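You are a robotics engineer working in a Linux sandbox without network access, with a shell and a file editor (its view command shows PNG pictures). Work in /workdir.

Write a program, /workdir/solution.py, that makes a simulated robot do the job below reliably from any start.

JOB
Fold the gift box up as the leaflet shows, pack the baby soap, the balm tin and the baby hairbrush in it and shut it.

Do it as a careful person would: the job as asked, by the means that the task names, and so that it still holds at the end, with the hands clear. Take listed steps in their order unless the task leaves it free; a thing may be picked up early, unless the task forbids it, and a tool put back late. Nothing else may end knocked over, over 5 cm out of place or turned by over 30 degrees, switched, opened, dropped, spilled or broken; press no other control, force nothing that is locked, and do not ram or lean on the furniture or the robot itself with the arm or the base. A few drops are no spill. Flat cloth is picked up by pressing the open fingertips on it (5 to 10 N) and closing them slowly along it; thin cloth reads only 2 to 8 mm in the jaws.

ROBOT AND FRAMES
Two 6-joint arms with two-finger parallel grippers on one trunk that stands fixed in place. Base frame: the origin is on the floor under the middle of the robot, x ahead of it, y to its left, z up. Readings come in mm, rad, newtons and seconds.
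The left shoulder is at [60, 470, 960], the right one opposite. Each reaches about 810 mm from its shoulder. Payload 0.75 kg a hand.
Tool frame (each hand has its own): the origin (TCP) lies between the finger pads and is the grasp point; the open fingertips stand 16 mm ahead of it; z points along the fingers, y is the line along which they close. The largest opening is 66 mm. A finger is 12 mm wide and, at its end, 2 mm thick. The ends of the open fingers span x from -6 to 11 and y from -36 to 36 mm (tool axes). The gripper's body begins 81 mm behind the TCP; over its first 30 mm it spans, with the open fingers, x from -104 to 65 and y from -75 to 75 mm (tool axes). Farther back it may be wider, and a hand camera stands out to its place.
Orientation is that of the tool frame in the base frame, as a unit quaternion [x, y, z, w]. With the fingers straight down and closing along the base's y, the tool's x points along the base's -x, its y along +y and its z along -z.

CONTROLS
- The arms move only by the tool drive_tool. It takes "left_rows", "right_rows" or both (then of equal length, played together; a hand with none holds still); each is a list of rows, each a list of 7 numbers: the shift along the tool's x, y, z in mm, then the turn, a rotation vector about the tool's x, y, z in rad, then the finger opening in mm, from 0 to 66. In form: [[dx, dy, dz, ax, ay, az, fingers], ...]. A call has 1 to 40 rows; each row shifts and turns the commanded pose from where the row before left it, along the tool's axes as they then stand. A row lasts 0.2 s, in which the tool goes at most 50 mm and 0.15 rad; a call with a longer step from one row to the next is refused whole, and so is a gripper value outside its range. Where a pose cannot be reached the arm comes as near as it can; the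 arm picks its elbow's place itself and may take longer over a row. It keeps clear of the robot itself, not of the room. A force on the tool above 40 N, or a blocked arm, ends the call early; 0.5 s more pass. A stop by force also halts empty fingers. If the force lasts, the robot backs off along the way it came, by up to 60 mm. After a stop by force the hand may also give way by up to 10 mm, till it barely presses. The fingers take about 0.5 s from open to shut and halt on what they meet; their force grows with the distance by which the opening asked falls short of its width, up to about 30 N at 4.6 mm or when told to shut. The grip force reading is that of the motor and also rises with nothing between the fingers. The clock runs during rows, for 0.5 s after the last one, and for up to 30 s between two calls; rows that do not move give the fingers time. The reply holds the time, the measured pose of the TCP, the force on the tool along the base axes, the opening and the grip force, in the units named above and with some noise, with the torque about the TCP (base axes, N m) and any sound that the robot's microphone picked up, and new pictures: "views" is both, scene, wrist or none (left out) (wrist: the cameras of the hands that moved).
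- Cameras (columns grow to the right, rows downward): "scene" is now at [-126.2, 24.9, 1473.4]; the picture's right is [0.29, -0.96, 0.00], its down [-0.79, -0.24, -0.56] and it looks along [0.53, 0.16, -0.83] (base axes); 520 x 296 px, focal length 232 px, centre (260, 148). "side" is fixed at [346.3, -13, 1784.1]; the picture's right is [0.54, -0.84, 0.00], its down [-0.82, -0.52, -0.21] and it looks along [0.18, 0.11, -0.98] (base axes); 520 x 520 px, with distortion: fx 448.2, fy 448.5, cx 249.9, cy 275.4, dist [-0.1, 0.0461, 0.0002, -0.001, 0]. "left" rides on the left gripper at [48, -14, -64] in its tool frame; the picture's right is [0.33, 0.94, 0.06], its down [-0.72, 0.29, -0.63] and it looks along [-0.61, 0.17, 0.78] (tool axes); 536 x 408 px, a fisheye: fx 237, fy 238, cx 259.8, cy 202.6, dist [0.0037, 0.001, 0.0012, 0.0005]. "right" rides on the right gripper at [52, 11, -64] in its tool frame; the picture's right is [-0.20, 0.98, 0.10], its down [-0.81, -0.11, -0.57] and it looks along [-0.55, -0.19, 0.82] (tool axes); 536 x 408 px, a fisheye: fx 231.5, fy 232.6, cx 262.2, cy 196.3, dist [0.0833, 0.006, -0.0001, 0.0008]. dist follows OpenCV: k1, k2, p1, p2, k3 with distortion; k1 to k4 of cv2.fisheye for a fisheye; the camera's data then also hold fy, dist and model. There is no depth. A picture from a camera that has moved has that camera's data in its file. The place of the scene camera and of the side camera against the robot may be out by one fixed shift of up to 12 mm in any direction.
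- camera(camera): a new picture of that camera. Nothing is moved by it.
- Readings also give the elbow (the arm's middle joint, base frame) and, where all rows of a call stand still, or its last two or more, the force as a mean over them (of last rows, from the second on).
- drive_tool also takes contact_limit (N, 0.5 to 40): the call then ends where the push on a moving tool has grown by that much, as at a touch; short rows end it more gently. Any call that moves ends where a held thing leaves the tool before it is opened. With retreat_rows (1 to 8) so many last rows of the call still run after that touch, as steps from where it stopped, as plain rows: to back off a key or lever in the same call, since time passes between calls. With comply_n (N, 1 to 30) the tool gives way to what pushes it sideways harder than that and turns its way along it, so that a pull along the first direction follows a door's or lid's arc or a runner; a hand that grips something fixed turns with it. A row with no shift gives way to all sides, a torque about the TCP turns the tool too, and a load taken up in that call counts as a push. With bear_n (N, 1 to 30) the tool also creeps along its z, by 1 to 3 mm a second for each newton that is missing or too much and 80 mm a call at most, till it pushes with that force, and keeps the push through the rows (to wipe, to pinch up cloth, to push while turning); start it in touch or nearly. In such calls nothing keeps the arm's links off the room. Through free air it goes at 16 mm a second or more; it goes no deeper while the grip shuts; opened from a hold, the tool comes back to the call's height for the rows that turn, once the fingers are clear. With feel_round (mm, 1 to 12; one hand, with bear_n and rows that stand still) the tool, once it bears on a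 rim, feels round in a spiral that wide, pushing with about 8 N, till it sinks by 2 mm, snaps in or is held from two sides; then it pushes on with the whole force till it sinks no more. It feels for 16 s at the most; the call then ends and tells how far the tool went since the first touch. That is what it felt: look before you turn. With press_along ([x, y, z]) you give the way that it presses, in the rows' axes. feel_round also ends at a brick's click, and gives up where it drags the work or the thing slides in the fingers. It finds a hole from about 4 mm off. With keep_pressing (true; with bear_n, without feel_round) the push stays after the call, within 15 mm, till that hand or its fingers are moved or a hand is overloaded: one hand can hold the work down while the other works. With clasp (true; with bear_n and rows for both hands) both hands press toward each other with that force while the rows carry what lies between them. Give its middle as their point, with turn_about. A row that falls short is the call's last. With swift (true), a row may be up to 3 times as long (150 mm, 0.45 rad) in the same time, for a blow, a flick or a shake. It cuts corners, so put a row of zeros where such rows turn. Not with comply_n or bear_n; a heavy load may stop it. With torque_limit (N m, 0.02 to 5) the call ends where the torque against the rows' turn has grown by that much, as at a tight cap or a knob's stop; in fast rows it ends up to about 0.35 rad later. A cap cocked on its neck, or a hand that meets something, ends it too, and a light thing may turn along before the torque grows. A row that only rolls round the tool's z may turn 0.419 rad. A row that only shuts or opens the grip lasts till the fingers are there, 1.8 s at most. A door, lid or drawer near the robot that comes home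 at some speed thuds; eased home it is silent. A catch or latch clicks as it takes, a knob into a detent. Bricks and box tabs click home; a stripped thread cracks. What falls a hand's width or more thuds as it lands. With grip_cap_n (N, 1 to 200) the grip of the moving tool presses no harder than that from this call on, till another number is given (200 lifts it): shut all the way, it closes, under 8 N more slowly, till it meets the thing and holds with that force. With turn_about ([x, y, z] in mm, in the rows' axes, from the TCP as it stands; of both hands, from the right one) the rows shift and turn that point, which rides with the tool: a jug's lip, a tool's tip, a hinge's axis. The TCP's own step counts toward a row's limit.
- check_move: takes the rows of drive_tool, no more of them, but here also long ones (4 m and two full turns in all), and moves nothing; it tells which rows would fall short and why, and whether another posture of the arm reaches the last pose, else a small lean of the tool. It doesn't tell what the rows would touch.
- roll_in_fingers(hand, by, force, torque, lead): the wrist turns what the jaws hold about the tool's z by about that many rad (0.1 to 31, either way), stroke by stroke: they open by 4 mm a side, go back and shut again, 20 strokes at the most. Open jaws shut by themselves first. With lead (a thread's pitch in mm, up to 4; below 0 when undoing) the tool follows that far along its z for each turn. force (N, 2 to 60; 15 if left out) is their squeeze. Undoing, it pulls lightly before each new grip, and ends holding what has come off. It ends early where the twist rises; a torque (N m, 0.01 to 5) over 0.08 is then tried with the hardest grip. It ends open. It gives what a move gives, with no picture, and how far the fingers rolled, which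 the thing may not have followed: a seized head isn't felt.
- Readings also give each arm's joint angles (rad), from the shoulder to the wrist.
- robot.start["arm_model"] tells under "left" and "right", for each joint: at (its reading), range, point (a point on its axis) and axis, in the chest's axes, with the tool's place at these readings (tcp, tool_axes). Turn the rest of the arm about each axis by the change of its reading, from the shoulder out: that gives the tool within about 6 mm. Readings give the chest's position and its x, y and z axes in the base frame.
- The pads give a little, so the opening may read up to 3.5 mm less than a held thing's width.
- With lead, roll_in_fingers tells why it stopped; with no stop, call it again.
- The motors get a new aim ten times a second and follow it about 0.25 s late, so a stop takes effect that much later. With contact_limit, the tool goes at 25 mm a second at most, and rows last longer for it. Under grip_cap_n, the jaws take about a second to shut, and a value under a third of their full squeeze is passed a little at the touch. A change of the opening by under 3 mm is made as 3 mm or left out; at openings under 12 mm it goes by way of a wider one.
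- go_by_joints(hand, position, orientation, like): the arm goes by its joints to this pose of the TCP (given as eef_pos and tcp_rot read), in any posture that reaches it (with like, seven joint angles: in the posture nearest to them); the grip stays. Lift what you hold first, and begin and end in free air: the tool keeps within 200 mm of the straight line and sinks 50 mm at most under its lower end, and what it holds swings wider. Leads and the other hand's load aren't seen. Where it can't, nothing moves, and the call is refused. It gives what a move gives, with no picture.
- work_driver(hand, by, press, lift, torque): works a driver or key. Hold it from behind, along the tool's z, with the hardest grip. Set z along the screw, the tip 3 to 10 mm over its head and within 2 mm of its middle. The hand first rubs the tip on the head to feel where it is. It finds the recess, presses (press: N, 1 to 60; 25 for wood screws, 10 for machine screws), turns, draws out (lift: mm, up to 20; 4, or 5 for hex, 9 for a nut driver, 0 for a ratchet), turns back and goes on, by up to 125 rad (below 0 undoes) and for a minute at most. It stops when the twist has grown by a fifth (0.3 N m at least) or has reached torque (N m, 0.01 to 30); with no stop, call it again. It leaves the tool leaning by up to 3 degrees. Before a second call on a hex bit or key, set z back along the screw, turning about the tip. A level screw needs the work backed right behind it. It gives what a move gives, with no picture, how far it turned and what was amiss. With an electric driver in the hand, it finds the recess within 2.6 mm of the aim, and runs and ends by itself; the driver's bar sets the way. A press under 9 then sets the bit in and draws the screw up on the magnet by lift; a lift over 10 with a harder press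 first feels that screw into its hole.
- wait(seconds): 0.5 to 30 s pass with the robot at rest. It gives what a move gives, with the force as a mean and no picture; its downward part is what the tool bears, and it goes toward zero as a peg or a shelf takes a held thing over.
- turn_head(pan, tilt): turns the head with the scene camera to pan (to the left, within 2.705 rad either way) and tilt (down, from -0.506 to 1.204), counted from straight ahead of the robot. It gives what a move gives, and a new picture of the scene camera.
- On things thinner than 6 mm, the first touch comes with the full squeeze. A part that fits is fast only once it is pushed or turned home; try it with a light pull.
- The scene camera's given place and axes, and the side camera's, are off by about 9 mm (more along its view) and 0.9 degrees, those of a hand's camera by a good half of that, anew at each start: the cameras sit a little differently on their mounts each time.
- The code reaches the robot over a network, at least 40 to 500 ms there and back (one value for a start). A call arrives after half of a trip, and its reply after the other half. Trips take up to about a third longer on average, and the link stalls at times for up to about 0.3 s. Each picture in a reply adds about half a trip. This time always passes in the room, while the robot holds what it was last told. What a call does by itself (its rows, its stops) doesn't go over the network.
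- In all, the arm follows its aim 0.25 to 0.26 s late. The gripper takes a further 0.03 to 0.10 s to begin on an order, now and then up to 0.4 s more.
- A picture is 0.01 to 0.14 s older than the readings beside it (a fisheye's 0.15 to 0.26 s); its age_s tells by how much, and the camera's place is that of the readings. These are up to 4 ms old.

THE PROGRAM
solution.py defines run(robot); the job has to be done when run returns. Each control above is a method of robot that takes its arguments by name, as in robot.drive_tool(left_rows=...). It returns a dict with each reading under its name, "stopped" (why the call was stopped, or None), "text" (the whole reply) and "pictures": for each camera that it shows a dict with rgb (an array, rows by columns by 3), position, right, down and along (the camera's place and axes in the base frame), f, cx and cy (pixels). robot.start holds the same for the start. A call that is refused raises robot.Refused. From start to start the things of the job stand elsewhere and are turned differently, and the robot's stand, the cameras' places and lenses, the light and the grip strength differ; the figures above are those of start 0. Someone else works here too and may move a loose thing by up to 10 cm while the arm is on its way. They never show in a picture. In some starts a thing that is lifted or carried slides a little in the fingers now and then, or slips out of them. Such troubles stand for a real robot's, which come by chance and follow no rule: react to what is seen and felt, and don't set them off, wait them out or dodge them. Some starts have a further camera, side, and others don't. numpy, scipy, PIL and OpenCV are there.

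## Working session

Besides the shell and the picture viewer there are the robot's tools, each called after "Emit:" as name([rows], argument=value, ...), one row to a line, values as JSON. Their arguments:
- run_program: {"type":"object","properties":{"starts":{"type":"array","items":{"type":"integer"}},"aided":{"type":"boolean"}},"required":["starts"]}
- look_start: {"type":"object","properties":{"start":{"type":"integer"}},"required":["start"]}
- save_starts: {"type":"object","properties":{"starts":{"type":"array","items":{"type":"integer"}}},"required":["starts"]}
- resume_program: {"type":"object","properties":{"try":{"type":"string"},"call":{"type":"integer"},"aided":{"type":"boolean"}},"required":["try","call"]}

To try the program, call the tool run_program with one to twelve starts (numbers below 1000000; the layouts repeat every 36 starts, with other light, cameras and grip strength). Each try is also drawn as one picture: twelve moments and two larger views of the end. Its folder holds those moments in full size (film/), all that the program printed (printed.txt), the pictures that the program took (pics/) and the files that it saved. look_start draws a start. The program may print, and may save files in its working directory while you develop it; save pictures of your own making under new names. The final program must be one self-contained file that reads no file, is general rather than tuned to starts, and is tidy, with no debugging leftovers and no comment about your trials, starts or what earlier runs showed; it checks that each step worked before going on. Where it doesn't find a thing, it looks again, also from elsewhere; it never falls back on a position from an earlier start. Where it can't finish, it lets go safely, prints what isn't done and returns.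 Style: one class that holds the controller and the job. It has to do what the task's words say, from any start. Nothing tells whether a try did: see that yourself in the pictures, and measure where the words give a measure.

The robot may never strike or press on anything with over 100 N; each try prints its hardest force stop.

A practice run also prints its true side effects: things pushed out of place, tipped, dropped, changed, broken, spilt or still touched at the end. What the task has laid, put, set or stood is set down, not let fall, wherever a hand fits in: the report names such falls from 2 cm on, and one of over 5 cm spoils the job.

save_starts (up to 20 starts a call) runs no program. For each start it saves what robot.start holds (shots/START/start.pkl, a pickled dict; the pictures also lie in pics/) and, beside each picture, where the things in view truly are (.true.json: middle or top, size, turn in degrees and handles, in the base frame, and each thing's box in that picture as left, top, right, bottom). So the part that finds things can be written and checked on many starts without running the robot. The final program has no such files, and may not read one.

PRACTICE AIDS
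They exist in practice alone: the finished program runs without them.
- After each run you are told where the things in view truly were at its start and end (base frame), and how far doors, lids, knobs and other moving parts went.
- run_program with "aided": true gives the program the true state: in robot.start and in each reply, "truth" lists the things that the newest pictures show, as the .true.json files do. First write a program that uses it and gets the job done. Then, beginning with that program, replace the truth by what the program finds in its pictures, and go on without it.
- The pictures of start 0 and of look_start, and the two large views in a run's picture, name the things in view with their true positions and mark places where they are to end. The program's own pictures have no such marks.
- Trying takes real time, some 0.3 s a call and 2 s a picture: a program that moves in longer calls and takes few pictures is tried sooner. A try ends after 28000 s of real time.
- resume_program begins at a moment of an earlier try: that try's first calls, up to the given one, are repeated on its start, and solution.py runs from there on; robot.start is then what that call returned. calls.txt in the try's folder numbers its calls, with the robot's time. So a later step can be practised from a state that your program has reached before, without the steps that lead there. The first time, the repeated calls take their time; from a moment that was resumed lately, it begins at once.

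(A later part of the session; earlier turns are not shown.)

```bash
cd /workdir && ls && wc -l src/*.py && cat mk2.sh pr.sh
```

```text
cal.py
dev.py
dev2.py
dry.py
e1.py
e10.py
e11.py
e12.py
e2.py
e3.py
e4.py
e5.py
e6.py
e7.py
e8.py
e9.py
kin.py
lib0.py
mk.sh
mk2.sh
out.txt
pics
pr.sh
runs
shots
show.py
solution.py
src
start0
tmp
vis.py
x.py
x0.py
x2.py
  247 src/a_geom.py
   55 src/aid.py
  275 src/c_ctrl.py
  206 src/e_fold.py
   46 src/g_pack.py
  829 total
cat src/a_geom.py src/c_ctrl.py src/e_fold.py src/g_pack.py src/aid.py $1 > solution.py
for d in $(ls -d /workdir/runs/$(ls /workdir/runs | tail -1 | cut -c1-3)*); do echo "== $(basename $d) last call: $(tail -1 $d/calls.txt | cut -c1-20)"; tail -c ${1:-5000} $d/out.txt; done
```

```bash
cd /workdir && cat src/a_geom.py
```

```text
"""Folds a roll-end gift box, packs three things in it and shuts it, with two soft arms.

Lengths are in mm, forces in N and hinge angles in degrees. The box frame has its origin in
the middle of the box's floor, y toward the lid and z up.
"""
from collections import namedtuple
from itertools import product

import cv2
import numpy as np
from scipy.ndimage import map_coordinates
from scipy.optimize import least_squares
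from scipy.spatial import cKDTree
from scipy.spatial.distance import cdist
from scipy.spatial.transform import Rotation

X, Y, Z = np.eye(3)
ZERO = np.zeros(3)

# The arms.
ARMS = ("left", "right")
OTHER = {"left": "right", "right": "left"}
MIRROR = {"left": -1.0, "right": 1.0}
SHOULDER = {"left": np.array([60.0, 470, 960]), "right": np.array([60.0, -470, 960])}
UPPER_ARM, FOREARM, HAND, CRANK = np.hypot(300, 59.55), 300.0, 199.74, np.arctan2(59.55, 300)
JOINT_LOW = np.array([-1.6, -1.2, 0.55, -2.3, 0.25, -2.9])    # off the stops and the singular postures
JOINT_HIGH = np.array([1.9, 1.17, 2.9, 2.3, 2.1, 2.9])
STIFFNESS = np.array([70, 265, 270, 80, 90, 40]) * 1e3        # N mm per rad
LAG = np.r_[np.zeros(6), 0, -21, -14, -45, -94, 0, 0.5, 15, 7, 2.2, 3.8, 1.6, np.zeros(6)] * 1e-3   # see lag_terms
LAG_SPREAD = np.r_[[8e3] * 3, [20] * 3, 0, 5, 5, 40, 30, 0, 1.5, 4, 3, 2, 2, 2, 1.5, [3] * 5] * 1e-3
WORK_PLACE = np.array([400.0, 0, 800])
PARKED = np.array([0.25, -0.55, 2.0, 0.0, 1.6, 0.0])
TIP = np.array([3.5, 0.0, 16.0])                              # between the fingers' ends, tool frame
PLATE_EDGE, PLATE_TOP = 195.0, 835.0                          # the plate that carries the arms

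# Where the fingertips are to be, how the hand is turned and opened, and how it pushes there.
Way = namedtuple("Way", "tip rot grip push", defaults=(0.0, ZERO))
Panel = namedtuple("Panel", "parent hinge axis outline")
Thing = namedtuple("Thing", "centre heading size")


def mirrored(outline):
    return [(-x, y) for x, y in outline[::-1]]


def whole(half):
    return half + mirrored(half)


# The blank.
CARD, WALL = 3.0, 49.0
SIDE = [(86.5, -88.2), (135.5, -88.2), (135.5, 88.2), (86.5, 88.2)]
FRONT_EAR = [(90.5, -147.3), (123.5, -147.3), (133.6, -127.4), (133.6, -88.2), (90.5, -88.2)]
BACK_EAR = [(90.5, 88.2), (133.6, 88.2), (133.6, 126.1), (123.5, 146.1), (90.5, 146.1)]
WING = [(82, 147.5), (96.6, 153.7), (108.8, 167.3), (122.8, 192.9), (122.8, 292.6), (82, 309)]
PANELS = {
    "floor": Panel(None, None, None, whole([(86.5, -91.6), (86.5, 91.5)])),
    "left side": Panel("floor", -86.5 * X, Y, mirrored(SIDE)),
    "right side": Panel("floor", 86.5 * X, -Y, SIDE),
    "left front ear": Panel("left side", -88.2 * Y, -X, mirrored(FRONT_EAR)),
    "right front ear": Panel("right side", -88.2 * Y, -X, FRONT_EAR),
    "left back ear": Panel("left side", 88.2 * Y, X, mirrored(BACK_EAR)),
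    "right back ear": Panel("right side", 88.2 * Y, X, BACK_EAR),
    "front wall": Panel("floor", -91.6 * Y, -X, whole([(87.5, -140.7), (87.5, -91.6)])),
    "wall top": Panel("front wall", -140.7 * Y, -X, whole([(84, -147.5), (84, -140.7)])),
    "inner wall": Panel("wall top", -147.5 * Y, -X, whole(
        [(29.8, -193.6), (31.8, -196.5), (63.3, -196.5), (65.3, -193.6), (80.8, -193.6), (83.6, -147.5)])),
    "back wall": Panel("floor", 91.5 * Y, X, whole([(87.5, 91.5), (87.5, 140.5)])),
    "lid": Panel("back wall", 140.5 * Y, X, whole([(82, 140.5), (82, 315.9)])),
    "left wing": Panel("lid", -82 * X, Y, mirrored(WING)),
    "right wing": Panel("lid", 82 * X, -Y, WING),
    "flap": Panel("lid", 313.8 * Y, X, whole([(77.8, 313.8), (65.1, 356)])),
}


def unit(v):
    return v / (np.linalg.norm(v, axis=-1, keepdims=True) + 1e-12)


def spin(axis, angle):
    """Rotation matrices about a unit axis, for one angle in rad or an array of them."""
    k = np.array([[0, -axis[2], axis[1]], [axis[2], 0, -axis[0]], [-axis[1], axis[0], 0]])
    angle = np.asarray(angle)[..., None, None]
    return np.eye(3) + np.sin(angle) * k + (1 - np.cos(angle)) * (k @ k)


def turn(axis, degrees):
    return spin(axis, np.radians(degrees))


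def rotvec(matrix):
    return Rotation.from_matrix(matrix).as_rotvec()


def bearing(v):
    return np.degrees(np.arctan2(v[1], v[0]))


def pointing(heading, lean=0.0, sway=0.0, roll=0.0):
    """Fingers down, with their ends leant toward a heading and swayed to its left, rolled about themselves."""
    return turn(Z, heading) @ turn(Y, -lean) @ turn(X, sway) @ turn(Z, roll) @ np.diag([-1.0, 1, -1])


def forward(arm, q):
    """TCP, tool axes, joint places and joint axes for joint angles q of shape (..., 6)."""
    m, q = MIRROR[arm], np.moveaxis(q, -1, 0)
    waist = spin(Z, m * q[0])
    elbow = SHOULDER[arm] + (waist @ spin(Y, q[1] + CRANK))[..., 2] * UPPER_ARM
    fore = waist @ spin(Y, q[1] + q[2]) @ spin(Z, m * q[3])
    wrist = elbow + fore[..., 2] * FOREARM
    rot = fore @ spin(Y, q[4]) @ spin(Z, m * q[5])
    shoulder = np.broadcast_to(SHOULDER[arm], wrist.shape)
    places = np.stack([shoulder, shoulder, elbow, wrist, wrist, wrist], -2)
    axes = np.stack([m * waist[..., 2], waist[..., 1], waist[..., 1],
                     m * fore[..., 2], fore[..., 1], m * rot[..., 2]], -2)
    return wrist + rot[..., 2] * HAND, rot, places, axes


def inverse(arm, tcp, rot):
    """Joint angles, elbow up and wrist bent down; a pose out of reach gives a straight elbow."""
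    m, d = MIRROR[arm], tcp - rot[..., 2] * HAND - SHOULDER[arm]
    span = np.linalg.norm(d, axis=-1)
    waist, slope = np.arctan2(d[..., 1], d[..., 0]), np.arccos(d[..., 2] / span)
    upper = slope - np.arccos(np.clip((UPPER_ARM ** 2 + span ** 2 - FOREARM ** 2) / (2 * UPPER_ARM * span), -1, 1))
    fore = slope + np.arccos(np.clip((FOREARM ** 2 + span ** 2 - UPPER_ARM ** 2) / (2 * FOREARM * span), -1, 1))
    w = np.swapaxes(spin(Z, waist) @ spin(Y, fore), -1, -2) @ rot
    return np.stack([m * waist, upper - CRANK, fore - upper + CRANK, m * np.arctan2(w[..., 1, 2], w[..., 0, 2]),
                     np.arccos(np.clip(w[..., 2, 2], -1, 1)), m * np.arctan2(w[..., 2, 1], -w[..., 2, 0])], -1)


def lag_terms(arm, q, sense):
    """How the joints' lag depends on an error in the commanded pose, on sag, on friction and on a local rest."""
    tcp, _, places, axes = forward(arm, q)
    jacobian = np.hstack([np.cross(axes, WORK_PLACE - places), axes]).T
    masses = np.array([0.3 * places[1] + 0.7 * places[2], (places[2] + places[3]) / 2, (places[3] + tcp) / 2])
    moments = -np.cross(axes[:, None], masses - places[:, None])[..., 2] / 1000
    weight = (moments * [[0, 0, 0], [1, 1, 1], [0, 1, 1], [0, 0, 1], [0, 0, 1], [0, 0, 0]]).sum(1)
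    return np.hstack([np.linalg.inv(jacobian), np.diag(weight), np.diag(sense), np.eye(6)])


def hand_balls():
    """Balls that cover a hand: x, y, z, radius, and the share of the opening by which y grows."""
    balls = [(3.5 - 0.07 * d, s * (0.8 + 0.2 * d), 16 - d, 3.5 + 0.27 * d, s / 2)
             for d in (8, 20, 36, 56, 80) for s in (-1, 1)]
    balls += [(-7, s * 20, -92, 27, s / 2) for s in (-1, 1)]
    balls += [(-7, y, -100, 30, 0) for y in (-36, 0, 36)]
    balls += [(-82, 0, -104, 31, 0), (-50, 0, -112, 22, 0), (52, 0, -74, 27, 0),
              (0, 0, -135, 38, 0), (0, 0, -190, 38, 0)]
    return np.array(balls)


HAND_BALLS = hand_balls()
FINGER_BALLS = 8                                              # the first balls, which may touch the work
FOREARM_BALLS = np.linspace(0.15, 1, 6)[:, None]
RADII = np.r_[HAND_BALLS[:, 3], np.full(len(FOREARM_BALLS), 38.0)]


def arm_balls(arm, q, grip=66.0):
    """The middles of the balls that cover a hand and its forearm."""
    tcp, rot, places, _ = forward(arm, q)
    local = HAND_BALLS[:, :3] + np.asarray(grip)[..., None, None] * HAND_BALLS[:, 4:] * Y
    elbow, wrist = places[..., 2:3, :], places[..., 3:4, :]
    hand = tcp[..., None, :] + local @ np.swapaxes(rot, -1, -2)
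    return np.concatenate([hand, wrist + FOREARM_BALLS * (elbow - wrist)], -2)


def panel_frames(pose, angles):
    """For each panel the rotation and shift that take its flat outline to where it now is."""
    frames = {"floor": (spin(Z, pose[3]), np.array(pose[:3], float))}
    for name, panel in list(PANELS.items())[1:]:
        rot, shift = frames[panel.parent]
        fold = turn(panel.axis, angles.get(name, 0.0))
        frames[name] = (rot @ fold, shift + rot @ (panel.hinge - fold @ panel.hinge))
    return frames


def card_distance(points, frames):
    """Distance from points to the nearest of these panels, each taken as a rectangle."""
    nearest = np.full(points.shape[:-1], np.inf)
    for name, (rot, shift) in frames.items():
        outline = np.pad(PANELS[name].outline, ((0, 0), (0, 1)))
        local = (points - shift) @ rot
        nearest = np.minimum(nearest, np.linalg.norm(local - np.clip(local, outline.min(0), outline.max(0)), axis=-1))
    return nearest


class Setback(Exception):
    """A step did not go as planned."""


def shifted(way, by):
    return way._replace(tip=way.tip + by)


def overhang(rot):
    """How far the lowest corner of a fingertip lies below the middle of its inner edge."""
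    return 4.85 * abs(rot[2, 0]) + 1.56 * abs(rot[2, 1])


def finger_section(rot, up, height):
    """The corners of the shut fingers' section at this height over their tip, from the tip."""
    corners = np.array(list(product((-4.85, 4.85), (-1.56, 1.56), (0,)))) @ rot.T
    edges = np.array(list(product((-0.349, 0.209), (-0.416, 0.416), (-1,)))) @ rot.T
    return corners + edges * np.maximum((height - corners @ up) / np.maximum(edges @ up, 0.1), 0)[:, None]


def outline_of(thing):
    """Points all over the top of a loose thing."""
    grid = np.array(list(product(np.linspace(-0.5, 0.5, 7), (-0.5, 0, 0.5), (0.5,))))
    return thing.centre + (grid * thing.size) @ turn(Z, thing.heading).T


def crowding(room):
    """The cost of having only so much room."""
    return np.where(room > 3, (np.maximum(30 - room, 0) / 8) ** 2, np.inf)


HOLD_POSTURES = np.array(list(product((0, 15, 27, 36, 44, 52), (-30, -15, 0, 15, 30), range(-135, 136, 45)))).T
HOLD_TURNS = pointing(0, *HOLD_POSTURES)
HOLD_COSTS = (HOLD_POSTURES[0] / 35) ** 2 + (HOLD_POSTURES[1] / 30) ** 2 + (HOLD_POSTURES[2] / 150) ** 2
ANY_POSTURES = np.array([(heading, lean, 0, roll) for lean in (0, 15, 27, 36, 44) for roll in range(0, 360, 45)
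                         for heading in range(0, 360, 30 if lean else 360)]).T
ANY_TURNS, ANY_COSTS = pointing(*ANY_POSTURES), (ANY_POSTURES[1] / 25) ** 2
DRAG_FORCE = 19.0

# Panels that are folded while their neighbour lies flat: middle of the crease, way out, width, places along the edge.
FLAT_FOLDS = {
    "left side": (-86.5 * X, -X, 49, [-50, -25, 0, 25, 50]),
    "right side": (86.5 * X, X, 49, [-50, -25, 0, 25, 50]),
    "inner wall": (-147.5 * Y, -Y, 46.1, [-12, 0, 12]),
    "left wing": (-82 * X + 243 * Y, -X, 40.8, [-30, 0, 30]),
    "right wing": (82 * X + 243 * Y, X, 40.8, [-30, 0, 30]),
    "flap": (313.8 * Y, Y, 42.2, [-30, 0, 30]),
}
BITE_TILT, BITE_PRESS = 35.0, 25.0
# The leading fingertip's way down the inner wall, from the front crease: y, z, lean, opening, push along y and z.
TUCK_PATH = [(9, 66, 28, 46, 3, -2), (20, 59, 28, 48, 2, -4), (26, 50, 26, 50, 2, -6), (27, 40, 22, 46, 0, -6),
             (24, 31, 14, 31, -1, -5), (18, 24, 7, 21, 0, -4), (12, 19, 0, 14, 0, -4)]
Jaws = namedtuple("Jaws", "crease out rot")


def astride(jaws, heel, tilt, opening):
    """The way that has one finger on the card, so far out from a crease, and the other raised by a tilt."""
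    raised = turn(np.cross(jaws.out, Z), tilt)
    rot = raised @ jaws.rot
    return Way(jaws.crease + heel * jaws.out + (CARD / 2 + overhang(rot)) * Z + opening / 2 * raised @ jaws.out,
               rot, opening)
```

```bash
cd /workdir && cat src/c_ctrl.py
```

```text
class GiftBoxJob:
    """The controller of the two arms, and the job."""

    def __init__(self, robot):
        self.robot, self.reading = robot, robot.start
        self.offsets = {arm: np.zeros(6) for arm in ARMS}     # true joint angles less the read ones
        self.shift = {arm: np.zeros(3) for arm in ARMS}       # true place of the arm less the stated one
        self.lag = {arm: LAG.copy() for arm in ARMS}
        self.lag_doubt = {arm: np.diag(LAG_SPREAD ** 2) for arm in ARMS}
        self.grip = {arm: float(np.clip(self.reading[arm + "_grip_width"], 0, 66)) for arm in ARMS}
        self.aim, self.push, self.trim, self.sense, self.command = {}, {}, {}, {}, {}
        for arm in ARMS:
            self.take_over(arm)
        self.pose = None                                      # the box: x, y, z and yaw in rad
        self.angles = {name: 0.0 for name in PANELS}
        self.things = {}
        self.leaflet = np.zeros((0, 3))

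    # ---- Where the arms are

    def joints(self, arm):
        return np.delete(np.array(self.reading[arm + "_joint angles"], float), 2)

    def take_over(self, arm):
        """Go on from where the arm is measured to be."""
        self.aim[arm], self.push[arm] = self.joints(arm), ZERO
        self.trim[arm], self.sense[arm] = np.zeros(6), np.zeros(6)
        self.forget_lag(arm, np.r_[:6, 18:24])
        self.command[arm] = forward(arm, self.aim[arm] + self.lead(arm))[:2]

    def forget_lag(self, arm, terms):
        doubt = self.lag_doubt[arm]
        self.lag[arm][terms] = doubt[terms] = doubt[:, terms] = 0
        doubt[terms, terms] = LAG_SPREAD[terms] ** 2

    def lead(self, arm):
        return lag_terms(arm, self.aim[arm], self.sense[arm]) @ self.lag[arm]

    def learn_lag(self, arm):
        """A Kalman step on how far the joints, at rest in free air, are from their aim."""
        terms, doubt = lag_terms(arm, self.aim[arm], self.sense[arm]), self.lag_doubt[arm]
        noise = 0.001 + LAG[12:18] * (1 - abs(self.sense[arm]))
        gain = doubt @ terms.T @ np.linalg.inv(terms @ doubt @ terms.T + np.diag(noise ** 2))
        self.lag[arm] += gain @ (self.aim[arm] + self.trim[arm] - self.joints(arm))
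        self.lag_doubt[arm] = doubt - gain @ terms @ doubt

    def fingertips(self, arm, q=None):
        """The true place of the fingertips and the true tool axes, now or at read joint angles q."""
        tcp, rot, _, _ = forward(arm, (self.joints(arm) if q is None else q) + self.offsets[arm])
        return tcp + rot @ TIP + self.shift[arm], rot

    def solve(self, arm, tip, rot):
        return inverse(arm, tip - rot @ TIP - self.shift[arm], rot) - self.offsets[arm]

    def in_room(self, way):
        rot = spin(Z, self.pose[3])
        return Way(self.pose[:3] + rot @ way.tip, rot @ way.rot, way.grip, rot @ way.push)

    def in_box(self, point):
        return (point - self.pose[:3]) @ spin(Z, self.pose[3])

    def tip_in_box(self, arm):
        return self.in_box(self.fingertips(arm)[0])

    # ---- Driving the soft joints

    def drive(self, steps, **options):
        """Play steps (joint angles, opening, push, trim), leading each joint by its load and its friction."""
        count = max(len(s) for s in steps.values()) + 2       # the last rows stand still
        for first in range(0, count, 40):
            rows = {arm + "_rows": [self.row(arm, *s[min(i, len(s) - 1)]) for i in range(first, min(count, first + 40))]
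                    for arm, s in steps.items()}
            self.reading = self.robot.drive_tool(**rows, **options)
            if self.reading["stopped"]:
                for arm in ARMS:
                    if arm in steps or arm + " hand" in self.reading["stopped"]:
                        self.take_over(arm)
                raise Setback(self.reading["stopped"])
            if "out of reach" in self.reading["text"]:
                for arm in steps:
                    self.take_over(arm)
                raise Setback("a pose was out of reach")

    def row(self, arm, q, grip, push, trim):
        tcp, rot, places, axes = forward(arm, q)
        load = np.cross(axes, tcp + rot @ TIP - places) @ push / STIFFNESS
        stuck = self.sense[arm] * (push[2] > -8)              # under a firm press, friction lasts only as long as motion
        self.sense[arm] = np.clip(stuck + (q - self.aim[arm]) / 0.0015, -1, 1)
        if push[2] < -8:
            self.sense[arm][1:3] = np.maximum(self.sense[arm][1:3], 0)
        self.aim[arm], self.grip[arm], self.push[arm], self.trim[arm] = q, grip, push, trim
        tcp, rot, _, _ = forward(arm, q + load + trim + self.lead(arm))
        place, axes = self.command[arm]
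        step, twist = (tcp - place) @ axes, rotvec(axes.T @ rot)
        step, twist = step / max(1, np.linalg.norm(step) / 49.5), twist / max(1, np.linalg.norm(twist) / 0.149)
        self.command[arm] = place + axes @ step, axes @ Rotation.from_rotvec(twist).as_matrix()
        return [*map(float, step), *map(float, twist), float(np.clip(grip, 0, 66))]

    def move(self, ways, pace=25.0, keep_trim=False, **options):
        """Take one hand, or both in step, in straight lines through ways given in the box frame."""
        last = {arm: Way(*self.fingertips(arm, self.aim[arm]), push=self.push[arm]) for arm in ways}
        steps = {arm: [] for arm in ways}
        for goals in zip(*ways.values()):
            goals = dict(zip(ways, map(self.in_room, goals)))
            twists = {arm: rotvec(last[arm].rot.T @ way.rot) for arm, way in goals.items()}
            count = int(np.ceil(max(max(np.linalg.norm(way.tip - last[arm].tip) / pace, np.linalg.norm(twists[arm]) / 0.08,
                                        np.linalg.norm(way.push - last[arm].push) / 4, 1) for arm, way in goals.items())))
            for (arm, way), t in product(goals.items(), np.arange(1, count + 1) / count):
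                tip, rot, _, push = last[arm]
                q = self.solve(arm, tip + t * (way.tip - tip), rot @ Rotation.from_rotvec(t * twists[arm]).as_matrix())
                steps[arm].append((q, way.grip, push + t * (way.push - push)))
            last = goals
        for arm, path in steps.items():
            fade = np.linspace(1, float(keep_trim), len(path) + 1)[1:]
            steps[arm] = [(*step, share * self.trim[arm]) for step, share in zip(path, fade)]
        self.drive(steps, **options)

    def miss(self, arm):
        """From where the fingertips are meant to be to where they are, along the box's axes."""
        return (self.fingertips(arm)[0] - self.fingertips(arm, self.aim[arm])[0]) @ spin(Z, self.pose[3])

    def settle(self, arm, within=1.2, tries=3):
        """In free air: learn how the joints lag, and make up for it."""
        for left in range(tries, -1, -1):
            self.learn_lag(arm)
            if not left or np.linalg.norm(self.miss(arm)) < within:
                return
            lag = self.aim[arm] - self.joints(arm)
            self.sense[arm] = np.where(abs(lag) > 0.001, np.sign(lag), self.sense[arm])
            self.drive({arm: [(self.aim[arm], self.grip[arm], self.push[arm], self.trim[arm])]})

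    def track(self, arm, ways, pace=5.0):
        """Follow ways against a load that is not known well, trimming the joints by their lag after each."""
        for way in ways:
            self.move({arm: [way]}, pace, keep_trim=True)
            self.trim[arm] = np.clip(self.trim[arm] + 0.7 * (self.aim[arm] - self.joints(arm)), -0.05, 0.05)

    # ---- Choosing postures and routes

    def balls(self, arm, q, grip):
        return arm_balls(arm, q + self.offsets[arm], grip) + self.shift[arm]

    def clearance(self, balls, panels=(), touching=True):
        """Room between each ball and the table, the robot's plate, the leaflet, loose things and these panels."""
        over = np.stack([balls[..., 0] - PLATE_EDGE, balls[..., 2] - PLATE_TOP], -1)
        room = np.linalg.norm(np.maximum(over, 0), axis=-1) + np.minimum(over.max(-1), 0)
        clutter = np.vstack([self.leaflet] + [outline_of(thing) for thing in self.things.values()])
        if len(clutter):
            room = np.minimum(room, cKDTree(clutter).query(balls, distance_upper_bound=90)[0])
        frames = panel_frames(self.pose, self.angles)
        table = balls[..., 2] - self.pose[2] - RADII
        card = card_distance(balls, {name: frames[name] for name in panels}) - RADII
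        if touching:
            table[..., :FINGER_BALLS] += 30
            card[..., :FINGER_BALLS] = 3 * card[..., :FINGER_BALLS] + 6
        return np.minimum(room - RADII, np.minimum(table, card))

    def standing(self, but=()):
        """The panels that are off the table, but for these and what hangs on them."""
        frames, names, skipped = panel_frames(self.pose, self.angles), [], set(but)
        for name, panel in PANELS.items():
            if panel.parent in skipped:
                skipped.add(name)
            if name not in skipped and frames[name][0][2, 2] < 0.99:
                names.append(name)
        return names

    def rate(self, arm, options, panels):
        """(cost, option, joint angles) for those options (own cost, ways, details) that an arm can do, best first."""
        if not options:
            return []
        rot = spin(Z, self.pose[3])
        tips = np.array([[way.tip for way in option[1]] for option in options]) @ rot.T + self.pose[:3]
        q = self.solve(arm, tips, rot @ np.array([[way.rot for way in option[1]] for option in options]))
        spare = np.minimum(q - JOINT_LOW, JOINT_HIGH - q).min((1, 2))
        able = np.flatnonzero((spare > 0) & (abs(np.diff(q, axis=1)).max((1, 2), initial=0) < 2))
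        if not len(able):
            return []
        balls = self.balls(arm, q[able], [[way.grip for way in options[i][1]] for i in able])
        room = self.clearance(balls, panels).min((1, 2))
        costs = np.array([options[i][0] for i in able]) + crowding(room) + 40 * np.maximum(0.15 - spare[able], 0)
        return [(costs[i], options[able[i]], q[able[i]]) for i in np.argsort(costs) if np.isfinite(costs[i])]

    def choose(self, options, panels=(), arms=ARMS):
        """The best arm and option for a step that one hand does alone."""
        best = [(*rated[0][:2], arm) for arm in arms if (rated := self.rate(arm, options, panels))]
        if not best:
            raise Setback("out of reach")
        _, option, arm = min(best, key=lambda b: b[0])
        return arm, option

    def side_axes(self, side):
        """The way up a side wall that is propped from within, and the way in from its face."""
        rot = turn(PANELS[side].axis, min(self.angles[side], 85))
        return rot @ unit(PANELS[side].hinge), rot @ Z

    def holds(self, arm, spots, propped=None):
        """Options for pressing shut fingers on one of these spots, moved over to prop a side wall if one is named."""
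        options = []
        for spot in spots:
            heading = bearing(np.r_[spot, 0] - self.in_box(SHOULDER[arm]))
            rots = turn(Z, heading) @ HOLD_TURNS
            for rot, cost in zip(rots, HOLD_COSTS):
                tip, inward = np.array([*spot, CARD / 2 + overhang(rot)]), ZERO
                if propped:
                    up, inward = self.side_axes(propped)
                    section = tip + finger_section(rot, up, WALL - tip[2]) - PANELS[propped].hinge
                    corner = section[(section @ inward).argmin()]
                    tip[0] -= (corner @ inward - CARD / 2) / inward[0]
                    if abs(tip[0]) > 78 or abs(corner[1]) > 78:
                        continue
                options.append((cost, [Way(tip + 70 * Z + 18 * inward, rot), Way(tip, rot)], None))
        return options

    def pairs(self, options, moving, helps, propped=None, count=1):
        """The best (cost, working arm, its option, the other's ways) for a step that needs both hands."""
        found = []
        for arm in ARMS:
            works = self.rate(arm, options, self.standing(but=[moving]))
            holds = works and self.rate(OTHER[arm], helps(OTHER[arm]), [name for name in self.standing() if name != propped])
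            if not holds:
                continue
            hold_costs = np.array([hold[0] for hold in holds])
            hold_balls = arm_balls(OTHER[arm], np.array([hold[2][1] for hold in holds])).reshape(-1, 3)
            for cost, option, q in works[:30]:
                if len(found) == count and cost + hold_costs[0] >= found[-1][0]:
                    break
                gaps = (cdist(hold_balls, arm_balls(arm, q).reshape(-1, 3)) - np.tile(RADII, len(q))).min(1)
                total = cost + hold_costs + crowding(1.5 * (gaps.reshape(-1, len(RADII)) - RADII).min(1) - 9)
                if np.isfinite(total.min()):
                    found = sorted(found + [(total.min(), arm, option, holds[total.argmin()][1][1])], key=lambda f: f[0])[:count]
        if not found:
            raise Setback("out of reach")
        return found

    def route(self, arm, stops):
        path, last = [], self.aim[arm]
        for q in stops:
            tcp, rot, _, _ = forward(arm, np.linspace(last, q, 11))
            fastest = max(np.linalg.norm(np.diff(tcp, axis=0), axis=1).max() / 40,
                          np.linalg.norm(rotvec(np.swapaxes(rot[:-1], 1, 2) @ rot[1:]), axis=1).max() / 0.135)
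            path += list(np.linspace(last, q, int(max(10 * fastest, abs(q - last).max() / 0.2)) + 2)[1:])
            last = q

    def travel(self, arm, goal, grip=None):
        """Go through free air to joint angles, over the top or by the parking place where the direct way is tight."""
        grip = self.grip[arm] if grip is None else grip
        other = arm_balls(OTHER[arm], self.joints(OTHER[arm]))

        def raised(q, by):
            return q - [0, by, 0, 0, 0, 0]

        def room(path):
            balls = self.balls(arm, path, np.full(len(path), max(grip, self.grip[arm])))
            apart = (np.linalg.norm(arm_balls(arm, path)[:, :, None] - other, axis=-1) - RADII).min(-1) - RADII
            return np.minimum(self.clearance(balls, self.standing(), touching=False), apart).min(1)

        routes = [[goal]] + [[raised(self.aim[arm], by), *via, raised(goal, by), goal]
                             for via in ([], [PARKED]) for by in (0.15, 0.3, 0.5)] + [[PARKED, goal]]
        paths = [self.route(arm, stops) for stops in routes]
        enough = min(35, room(np.array([self.aim[arm], goal])).min() - 3)
        path = max(paths, key=lambda p: min(room(p).min(), enough) - 0.01 * len(p))
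        self.drive({arm: [(q, grip, ZERO, np.zeros(6)) for q in path]})

    def reach(self, arm, way):
        way = self.in_room(way)
        self.forget_lag(arm, np.r_[18:24])
        self.travel(arm, self.solve(arm, way.tip, way.rot), way.grip)
        self.settle(arm, within=6)

    def park(self, arm):
        if abs(self.aim[arm] - PARKED).max() > 0.05:
            self.travel(arm, PARKED)
```

```bash
cd /workdir && cat src/e_fold.py
```

```text
    # ---- Folding

    def hold_down(self, arm, hold, force):
        above, down = hold
        self.reach(arm, above)
        self.move({arm: [Way(down.tip + 7 * Z, down.rot)]})
        self.settle(arm, within=2.5)
        down = down._replace(push=-force * Z)
        self.move({arm: [down]}, pace=4)
        return down

    def here(self, arm):
        tip, rot = self.fingertips(arm)
        return Way(self.in_box(tip), spin(Z, -self.pose[3]) @ rot, self.grip[arm])

    def withdraw(self, *arms, by=70.0):
        """Ease off where the hands are, then lift them."""
        self.move({arm: [shifted(self.here(arm), lift * Z) for lift in (0, 10, by)] for arm in arms})

    def plan_bite(self, name):
        middle, out, width, places = FLAT_FOLDS[name]
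        options = []
        for place, sway, roll in product(places, (-30, -15, 0, 15, 30), (-90, 90)):
            jaws = Jaws(middle + place * np.cross(Z, out), out, pointing(bearing(-out), 0, sway, roll))
            ways = [astride(jaws, *at) for at in ((width - 62, -2, 66), (-35, BITE_TILT, 50), (-44, 25, 20))]
            options.append(((sway / 15) ** 2 + (place / 70) ** 2, [shifted(ways[0], 70 * Z), *ways], jaws))
        return self.choose(options, self.standing(but=[name]))

    def heel(self, arm, jaws):
        """How far out from the crease the inner finger stands."""
        here = self.here(arm)
        across = here.rot[:, 1] * np.sign(here.rot[:, 1] @ jaws.out)
        return (here.tip - self.opening(arm) / 2 * across - jaws.crease) @ jaws.out

    def opening(self, arm):
        return self.reading[arm + "_grip_width"]

    def bite(self, name, goal):
        """With one finger pressing beside the crease, squeeze a panel's edge with the other and roll it over."""
        arm, (_, _, jaws) = self.plan_bite(name)
        width, angle = FLAT_FOLDS[name][2], self.angles[name] + (name == "inner wall") * self.angles["wall top"]
        edge, height = width * np.cos(np.radians(angle)) + angle / 30, width * np.sin(np.radians(angle))
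        level, press = astride(jaws, max(edge - 62, -width - 2), -2.6 if angle < 6 else 1, 66), BITE_PRESS
        self.park(OTHER[arm])
        self.reach(arm, shifted(level, 70 * Z))
        self.move({arm: [shifted(level, (6 + height) * Z)]})
        self.settle(arm)
        if height > 3:
            self.move({arm: [shifted(level, 5 * Z)]}, pace=15)
        self.move({arm: [level, level._replace(push=-press * Z)]}, pace=3)
        if angle < 6:
            for tilt, cap in ((-2.6, 9), (0.5, 9), (6, 12), (15, 14), (24, 14), (BITE_TILT, 13)):
                press += 0.6 * (BITE_PRESS - self.reading[arm + "_force"][2])
                way = astride(jaws, self.heel(arm, jaws), tilt, self.opening(arm) - 3 * (tilt < 0))
                self.move({arm: [way._replace(grip=width - 1, push=-press * Z - 3 * jaws.out)] * (4 if tilt < 0 else 1)},
                          pace=0.7 if tilt > 1 else 1.5, grip_cap_n=cap)
                if self.opening(arm) < width + 0.5:
                    break
        else:
            if angle <= 30:
                steps = [(1, 9), (10, 11), (22, 12), (BITE_TILT, 12)]
            else:
                steps = [(1, 9), (15, 16)] + [(BITE_TILT, 20)] * 2 + [(min(BITE_TILT, 185 - goal), 20)] * (angle > 50)
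            for n, (tilt, cap) in enumerate(steps):
                heel, opening = self.heel(arm, jaws), self.opening(arm)
                if angle <= 30 and opening < edge + 0.5:
                    break
                least = max(opening - 13, 19, -heel * np.sin(np.radians(goal)) / np.sin(np.radians(goal - BITE_TILT)) - 3,
                            (edge + 1) * (angle <= 30))
                way = astride(jaws, heel, tilt, max(least, opening - np.interp(angle, (20, 45), (0 if n else 3, 13))))
                self.move({arm: [way._replace(grip=least, push=-press * Z)] * (1 if n else 4)},
                          pace=np.interp(angle, (5, 25), (1.2, 3)), grip_cap_n=cap)
        self.note("t%d w%.0f h%.1f g%.0f" % (tilt, self.opening(arm), self.heel(arm, jaws), self.reading[arm + "_gripper_force"]), arm)
        heel, opening = self.heel(arm, jaws), self.opening(arm)
        ways = [astride(jaws, heel, tilt, wider)._replace(push=-10 * Z) for wider in np.r_[opening:66:5, 66]]
        self.move({arm: [ways[0]._replace(grip=self.grip[arm]), *ways]})
        self.withdraw(arm)

    def plan_ear(self, name, angle=149):
        side = PANELS[name].parent
        (up, inward), out = self.side_axes(side), unit(PANELS[name].hinge)
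        crease, options = PANELS[side].hinge + PANELS[name].hinge + 29 * up, []
        sweep = np.radians(np.linspace(self.angles[name] - 18, angle, 10))
        for rot, cost in zip(ANY_TURNS, ANY_COSTS):
            ends = np.vstack([finger_section(rot, up, 18), finger_section(rot, up, -5)])
            ways = []
            for a in sweep:
                radial, ahead = np.cos(a) * out + np.sin(a) * inward, np.cos(a) * inward - np.sin(a) * out
                tip = crease + (38 - ends.mean(0) @ radial) * radial - ((ends @ ahead).max() + CARD / 2) * ahead
                ways.append(Way(tip, rot, 0.0, 1.4 * ahead * bool(ways)))
            ways = [Way(ways[0].tip + 50 * Z, rot), *ways]
            options.append((cost, ways[:2] + ways[4::3], ways))
        return self.pairs(options, name, lambda arm: self.holds(arm, [(0, -out[1] * y) for y in (30, 55)], side), side)[0]

    def fold_ear(self, name):
        _, arm, (_, _, ways), hold = self.plan_ear(name)
        print(_, arm, ways[0].rot[:, 2], hold[1].tip, hold[1].rot[:, 2])
        self.park(arm)
        self.hold_down(OTHER[arm], hold, 10)
        self.reach(arm, ways[0])
        self.settle(arm, within=2.5)
        self.move({arm: ways[1:2]}, pace=15)
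        self.move({arm: ways[2:-1]}, pace=7)
        self.track(arm, ways[-1:] * 2, pace=7)
        self.note("ear", arm)
        self.move({arm: [way._replace(push=ZERO) for way in ways[-2:-7:-1]]}, pace=12)
        self.withdraw(arm, by=55)
        self.withdraw(OTHER[arm])

    def plan_front_roll(self):
        """One finger stands the inner wall up and takes it over and down, while the other backs the front wall."""
        front, curl = self.angles["front wall"], self.angles["wall top"] + self.angles["inner wall"]
        root, slope = 56 * turn(X, -front) @ -Y, min(front + curl, 85)
        below = min(46 * np.sin(np.radians(slope)) - 1.5, 30)
        path = [(root[1] - 46 * np.cos(a) - 2, root[2] + 46 * np.sin(a) - below, 28, 0, 5, 1)
                for a in np.radians(np.linspace(slope, max(slope, 60), 4))]
        path.insert(0, (path[0][0] - 12, path[0][1], 28, 0, 0, 0))
        for a in np.radians(np.linspace(front + 23, 86, 5)):
            radius = np.interp(a, (0.8, 1.4), (62, 66))
            path.append((-radius * np.cos(a), radius * np.sin(a), 28, 44.0 * (a > 0.7), 5 * np.cos(a - 0.6), -3 * np.sin(a - 0.6)))
        path += TUCK_PATH
        options = []
        for x, sway, roll in product((-60, -35, 35, 60), (-32, -16, 0, 16, 32), (-90, 90)):
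            ways = []
            for y, z, lean, grip, *push in path:
                rot = turn(X, lean) @ pointing(90, 0, sway, roll)
                tip = PANELS["front wall"].hinge + [x, y, z + overhang(rot)] - grip / 2 * turn(X, lean) @ Y
                ways.append(Way(tip, rot, grip, np.r_[0, push]))
            ways = [shifted(ways[0], 60 * Z), *ways]
            options.append(((sway / 22) ** 2 + (x / 50) ** 2, ways[-1:], ways))

        def presses(arm):
            return [(cost, [shifted(way, WALL * Z) for way in ways], None)
                    for cost, ways, _ in self.holds(arm, [(-68, -86.5), (68, -86.5)]) if abs(ways[0].rot[1, 0]) > 0.6]

        options = [(cost, option[2][-1::-2], (option[2], press))
                   for cost, _, option, press in self.pairs(options, "front wall", presses, count=12)]
        return self.pairs(options, "front wall", lambda arm: self.holds(arm, list(product((-25, 0, 25), (10, 35, 55)))))[0]

    def roll_front(self):
        cost, arm, (_, _, (ways, press)), hold = self.plan_front_roll()
        print(cost, arm, ways[0].tip, ways[0].rot[:, 2], hold[1].tip, hold[1].rot[:, 2], press[1].tip, press[1].rot.T[::2].ravel())
        self.park(arm)
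        self.hold_down(OTHER[arm], hold, 16)
        self.reach(arm, ways[0])
        self.move({arm: ways[1:2]})
        self.settle(arm, within=2)
        for way in ways[2:]:
            self.track(arm, [way])
            self.note("roll", arm, [arm, "side"])
        self.move({arm: [ways[-1]._replace(grip=0.0)] * 4}, grip_cap_n=9)
        self.note("pinch %.1f" % self.opening(arm), arm, [arm, "side"])
        self.withdraw(OTHER[arm], by=90)
        down = self.hold_down(OTHER[arm], press, 10)
        for force in (10, 20, 28):
            self.move({OTHER[arm]: [down._replace(push=-force * Z)]})
            self.note("press %.1f" % self.opening(arm), arm, [arm, "side"])
        self.move({arm: [self.here(arm)._replace(grip=66.0)] * 4})
        self.withdraw(*ARMS)

    # ---- Sliding the box over the table

    def plan_stroke(self, arm, spots, step):
        """The best way to press on one of these spots and carry it along with a step of the box's pose."""
        shift, options = step[:3] @ spin(Z, self.pose[3]), []
        for cost, (above, down), _ in self.holds(arm, spots):
            tips = [spin(Z, t * step[3]) @ down.tip + t * shift for t in np.linspace(0, 1, 4)]
            pushes = DRAG_FORCE * (0.5 * unit(np.gradient(tips, axis=0)) - Z)
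            ways = [above, *[Way(tip, down.rot, 0.0, push) for tip, push in zip(tips, pushes)]]
            options.append((cost + abs(down.tip[1] - spots[0][1]) / 40 + abs(down.tip[0]) / 40, ways, None))
        rated = self.rate(arm, options, self.standing())
        return rated[0][1][1] if rated else None

    def plan_slide(self, gap):
        """Strokes that take the box some of the way: of both hands, which can turn it too, else of one."""
        flat = set(PANELS) - set(self.standing())
        ends = {"right": (("inner wall", -170), ("front wall", -116), ("floor", -30), ("floor", 40)),
                "left": (("flap", 333), ("lid", 280), ("lid", 220))}
        spots = {arm: [(x, y) for name, y in ends[arm] if name in flat for x in (0, -40)] for arm in ARMS}
        for share in (1, 0.6):
            strokes = {arm: self.plan_stroke(arm, spots[arm], share * gap) for arm in ARMS}
            if all(strokes.values()):
                return strokes
        for share, arm in product((1, 0.6, 0.3), ARMS):
            stroke = self.plan_stroke(arm, [(0, 116), (0, 0), (0, 228)], share * gap * [1, 1, 0, 0])
            if stroke:
                return {arm: stroke}
        raise Setback("the box is out of reach")

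    def slide_box(self, goal):
        for _ in range(8):
            gap = (goal - self.pose) * [1, 1, 0, 1]
            if np.hypot(*gap[:2]) < 13 and abs(gap[3]) < 0.06:
                return
            strokes = self.plan_slide(gap)
            for arm in ARMS:
                self.park(arm)
            for arm, ways in strokes.items():
                self.hold_down(arm, ways[:2], DRAG_FORCE)
            self.move({arm: ways[1:2] for arm, ways in strokes.items()})
            self.move({arm: ways[2:] for arm, ways in strokes.items()}, pace=6)
            self.note("slid", arm)
            self.withdraw(*strokes)
            self.look()
        raise Setback("the box does not slide as it should")
```

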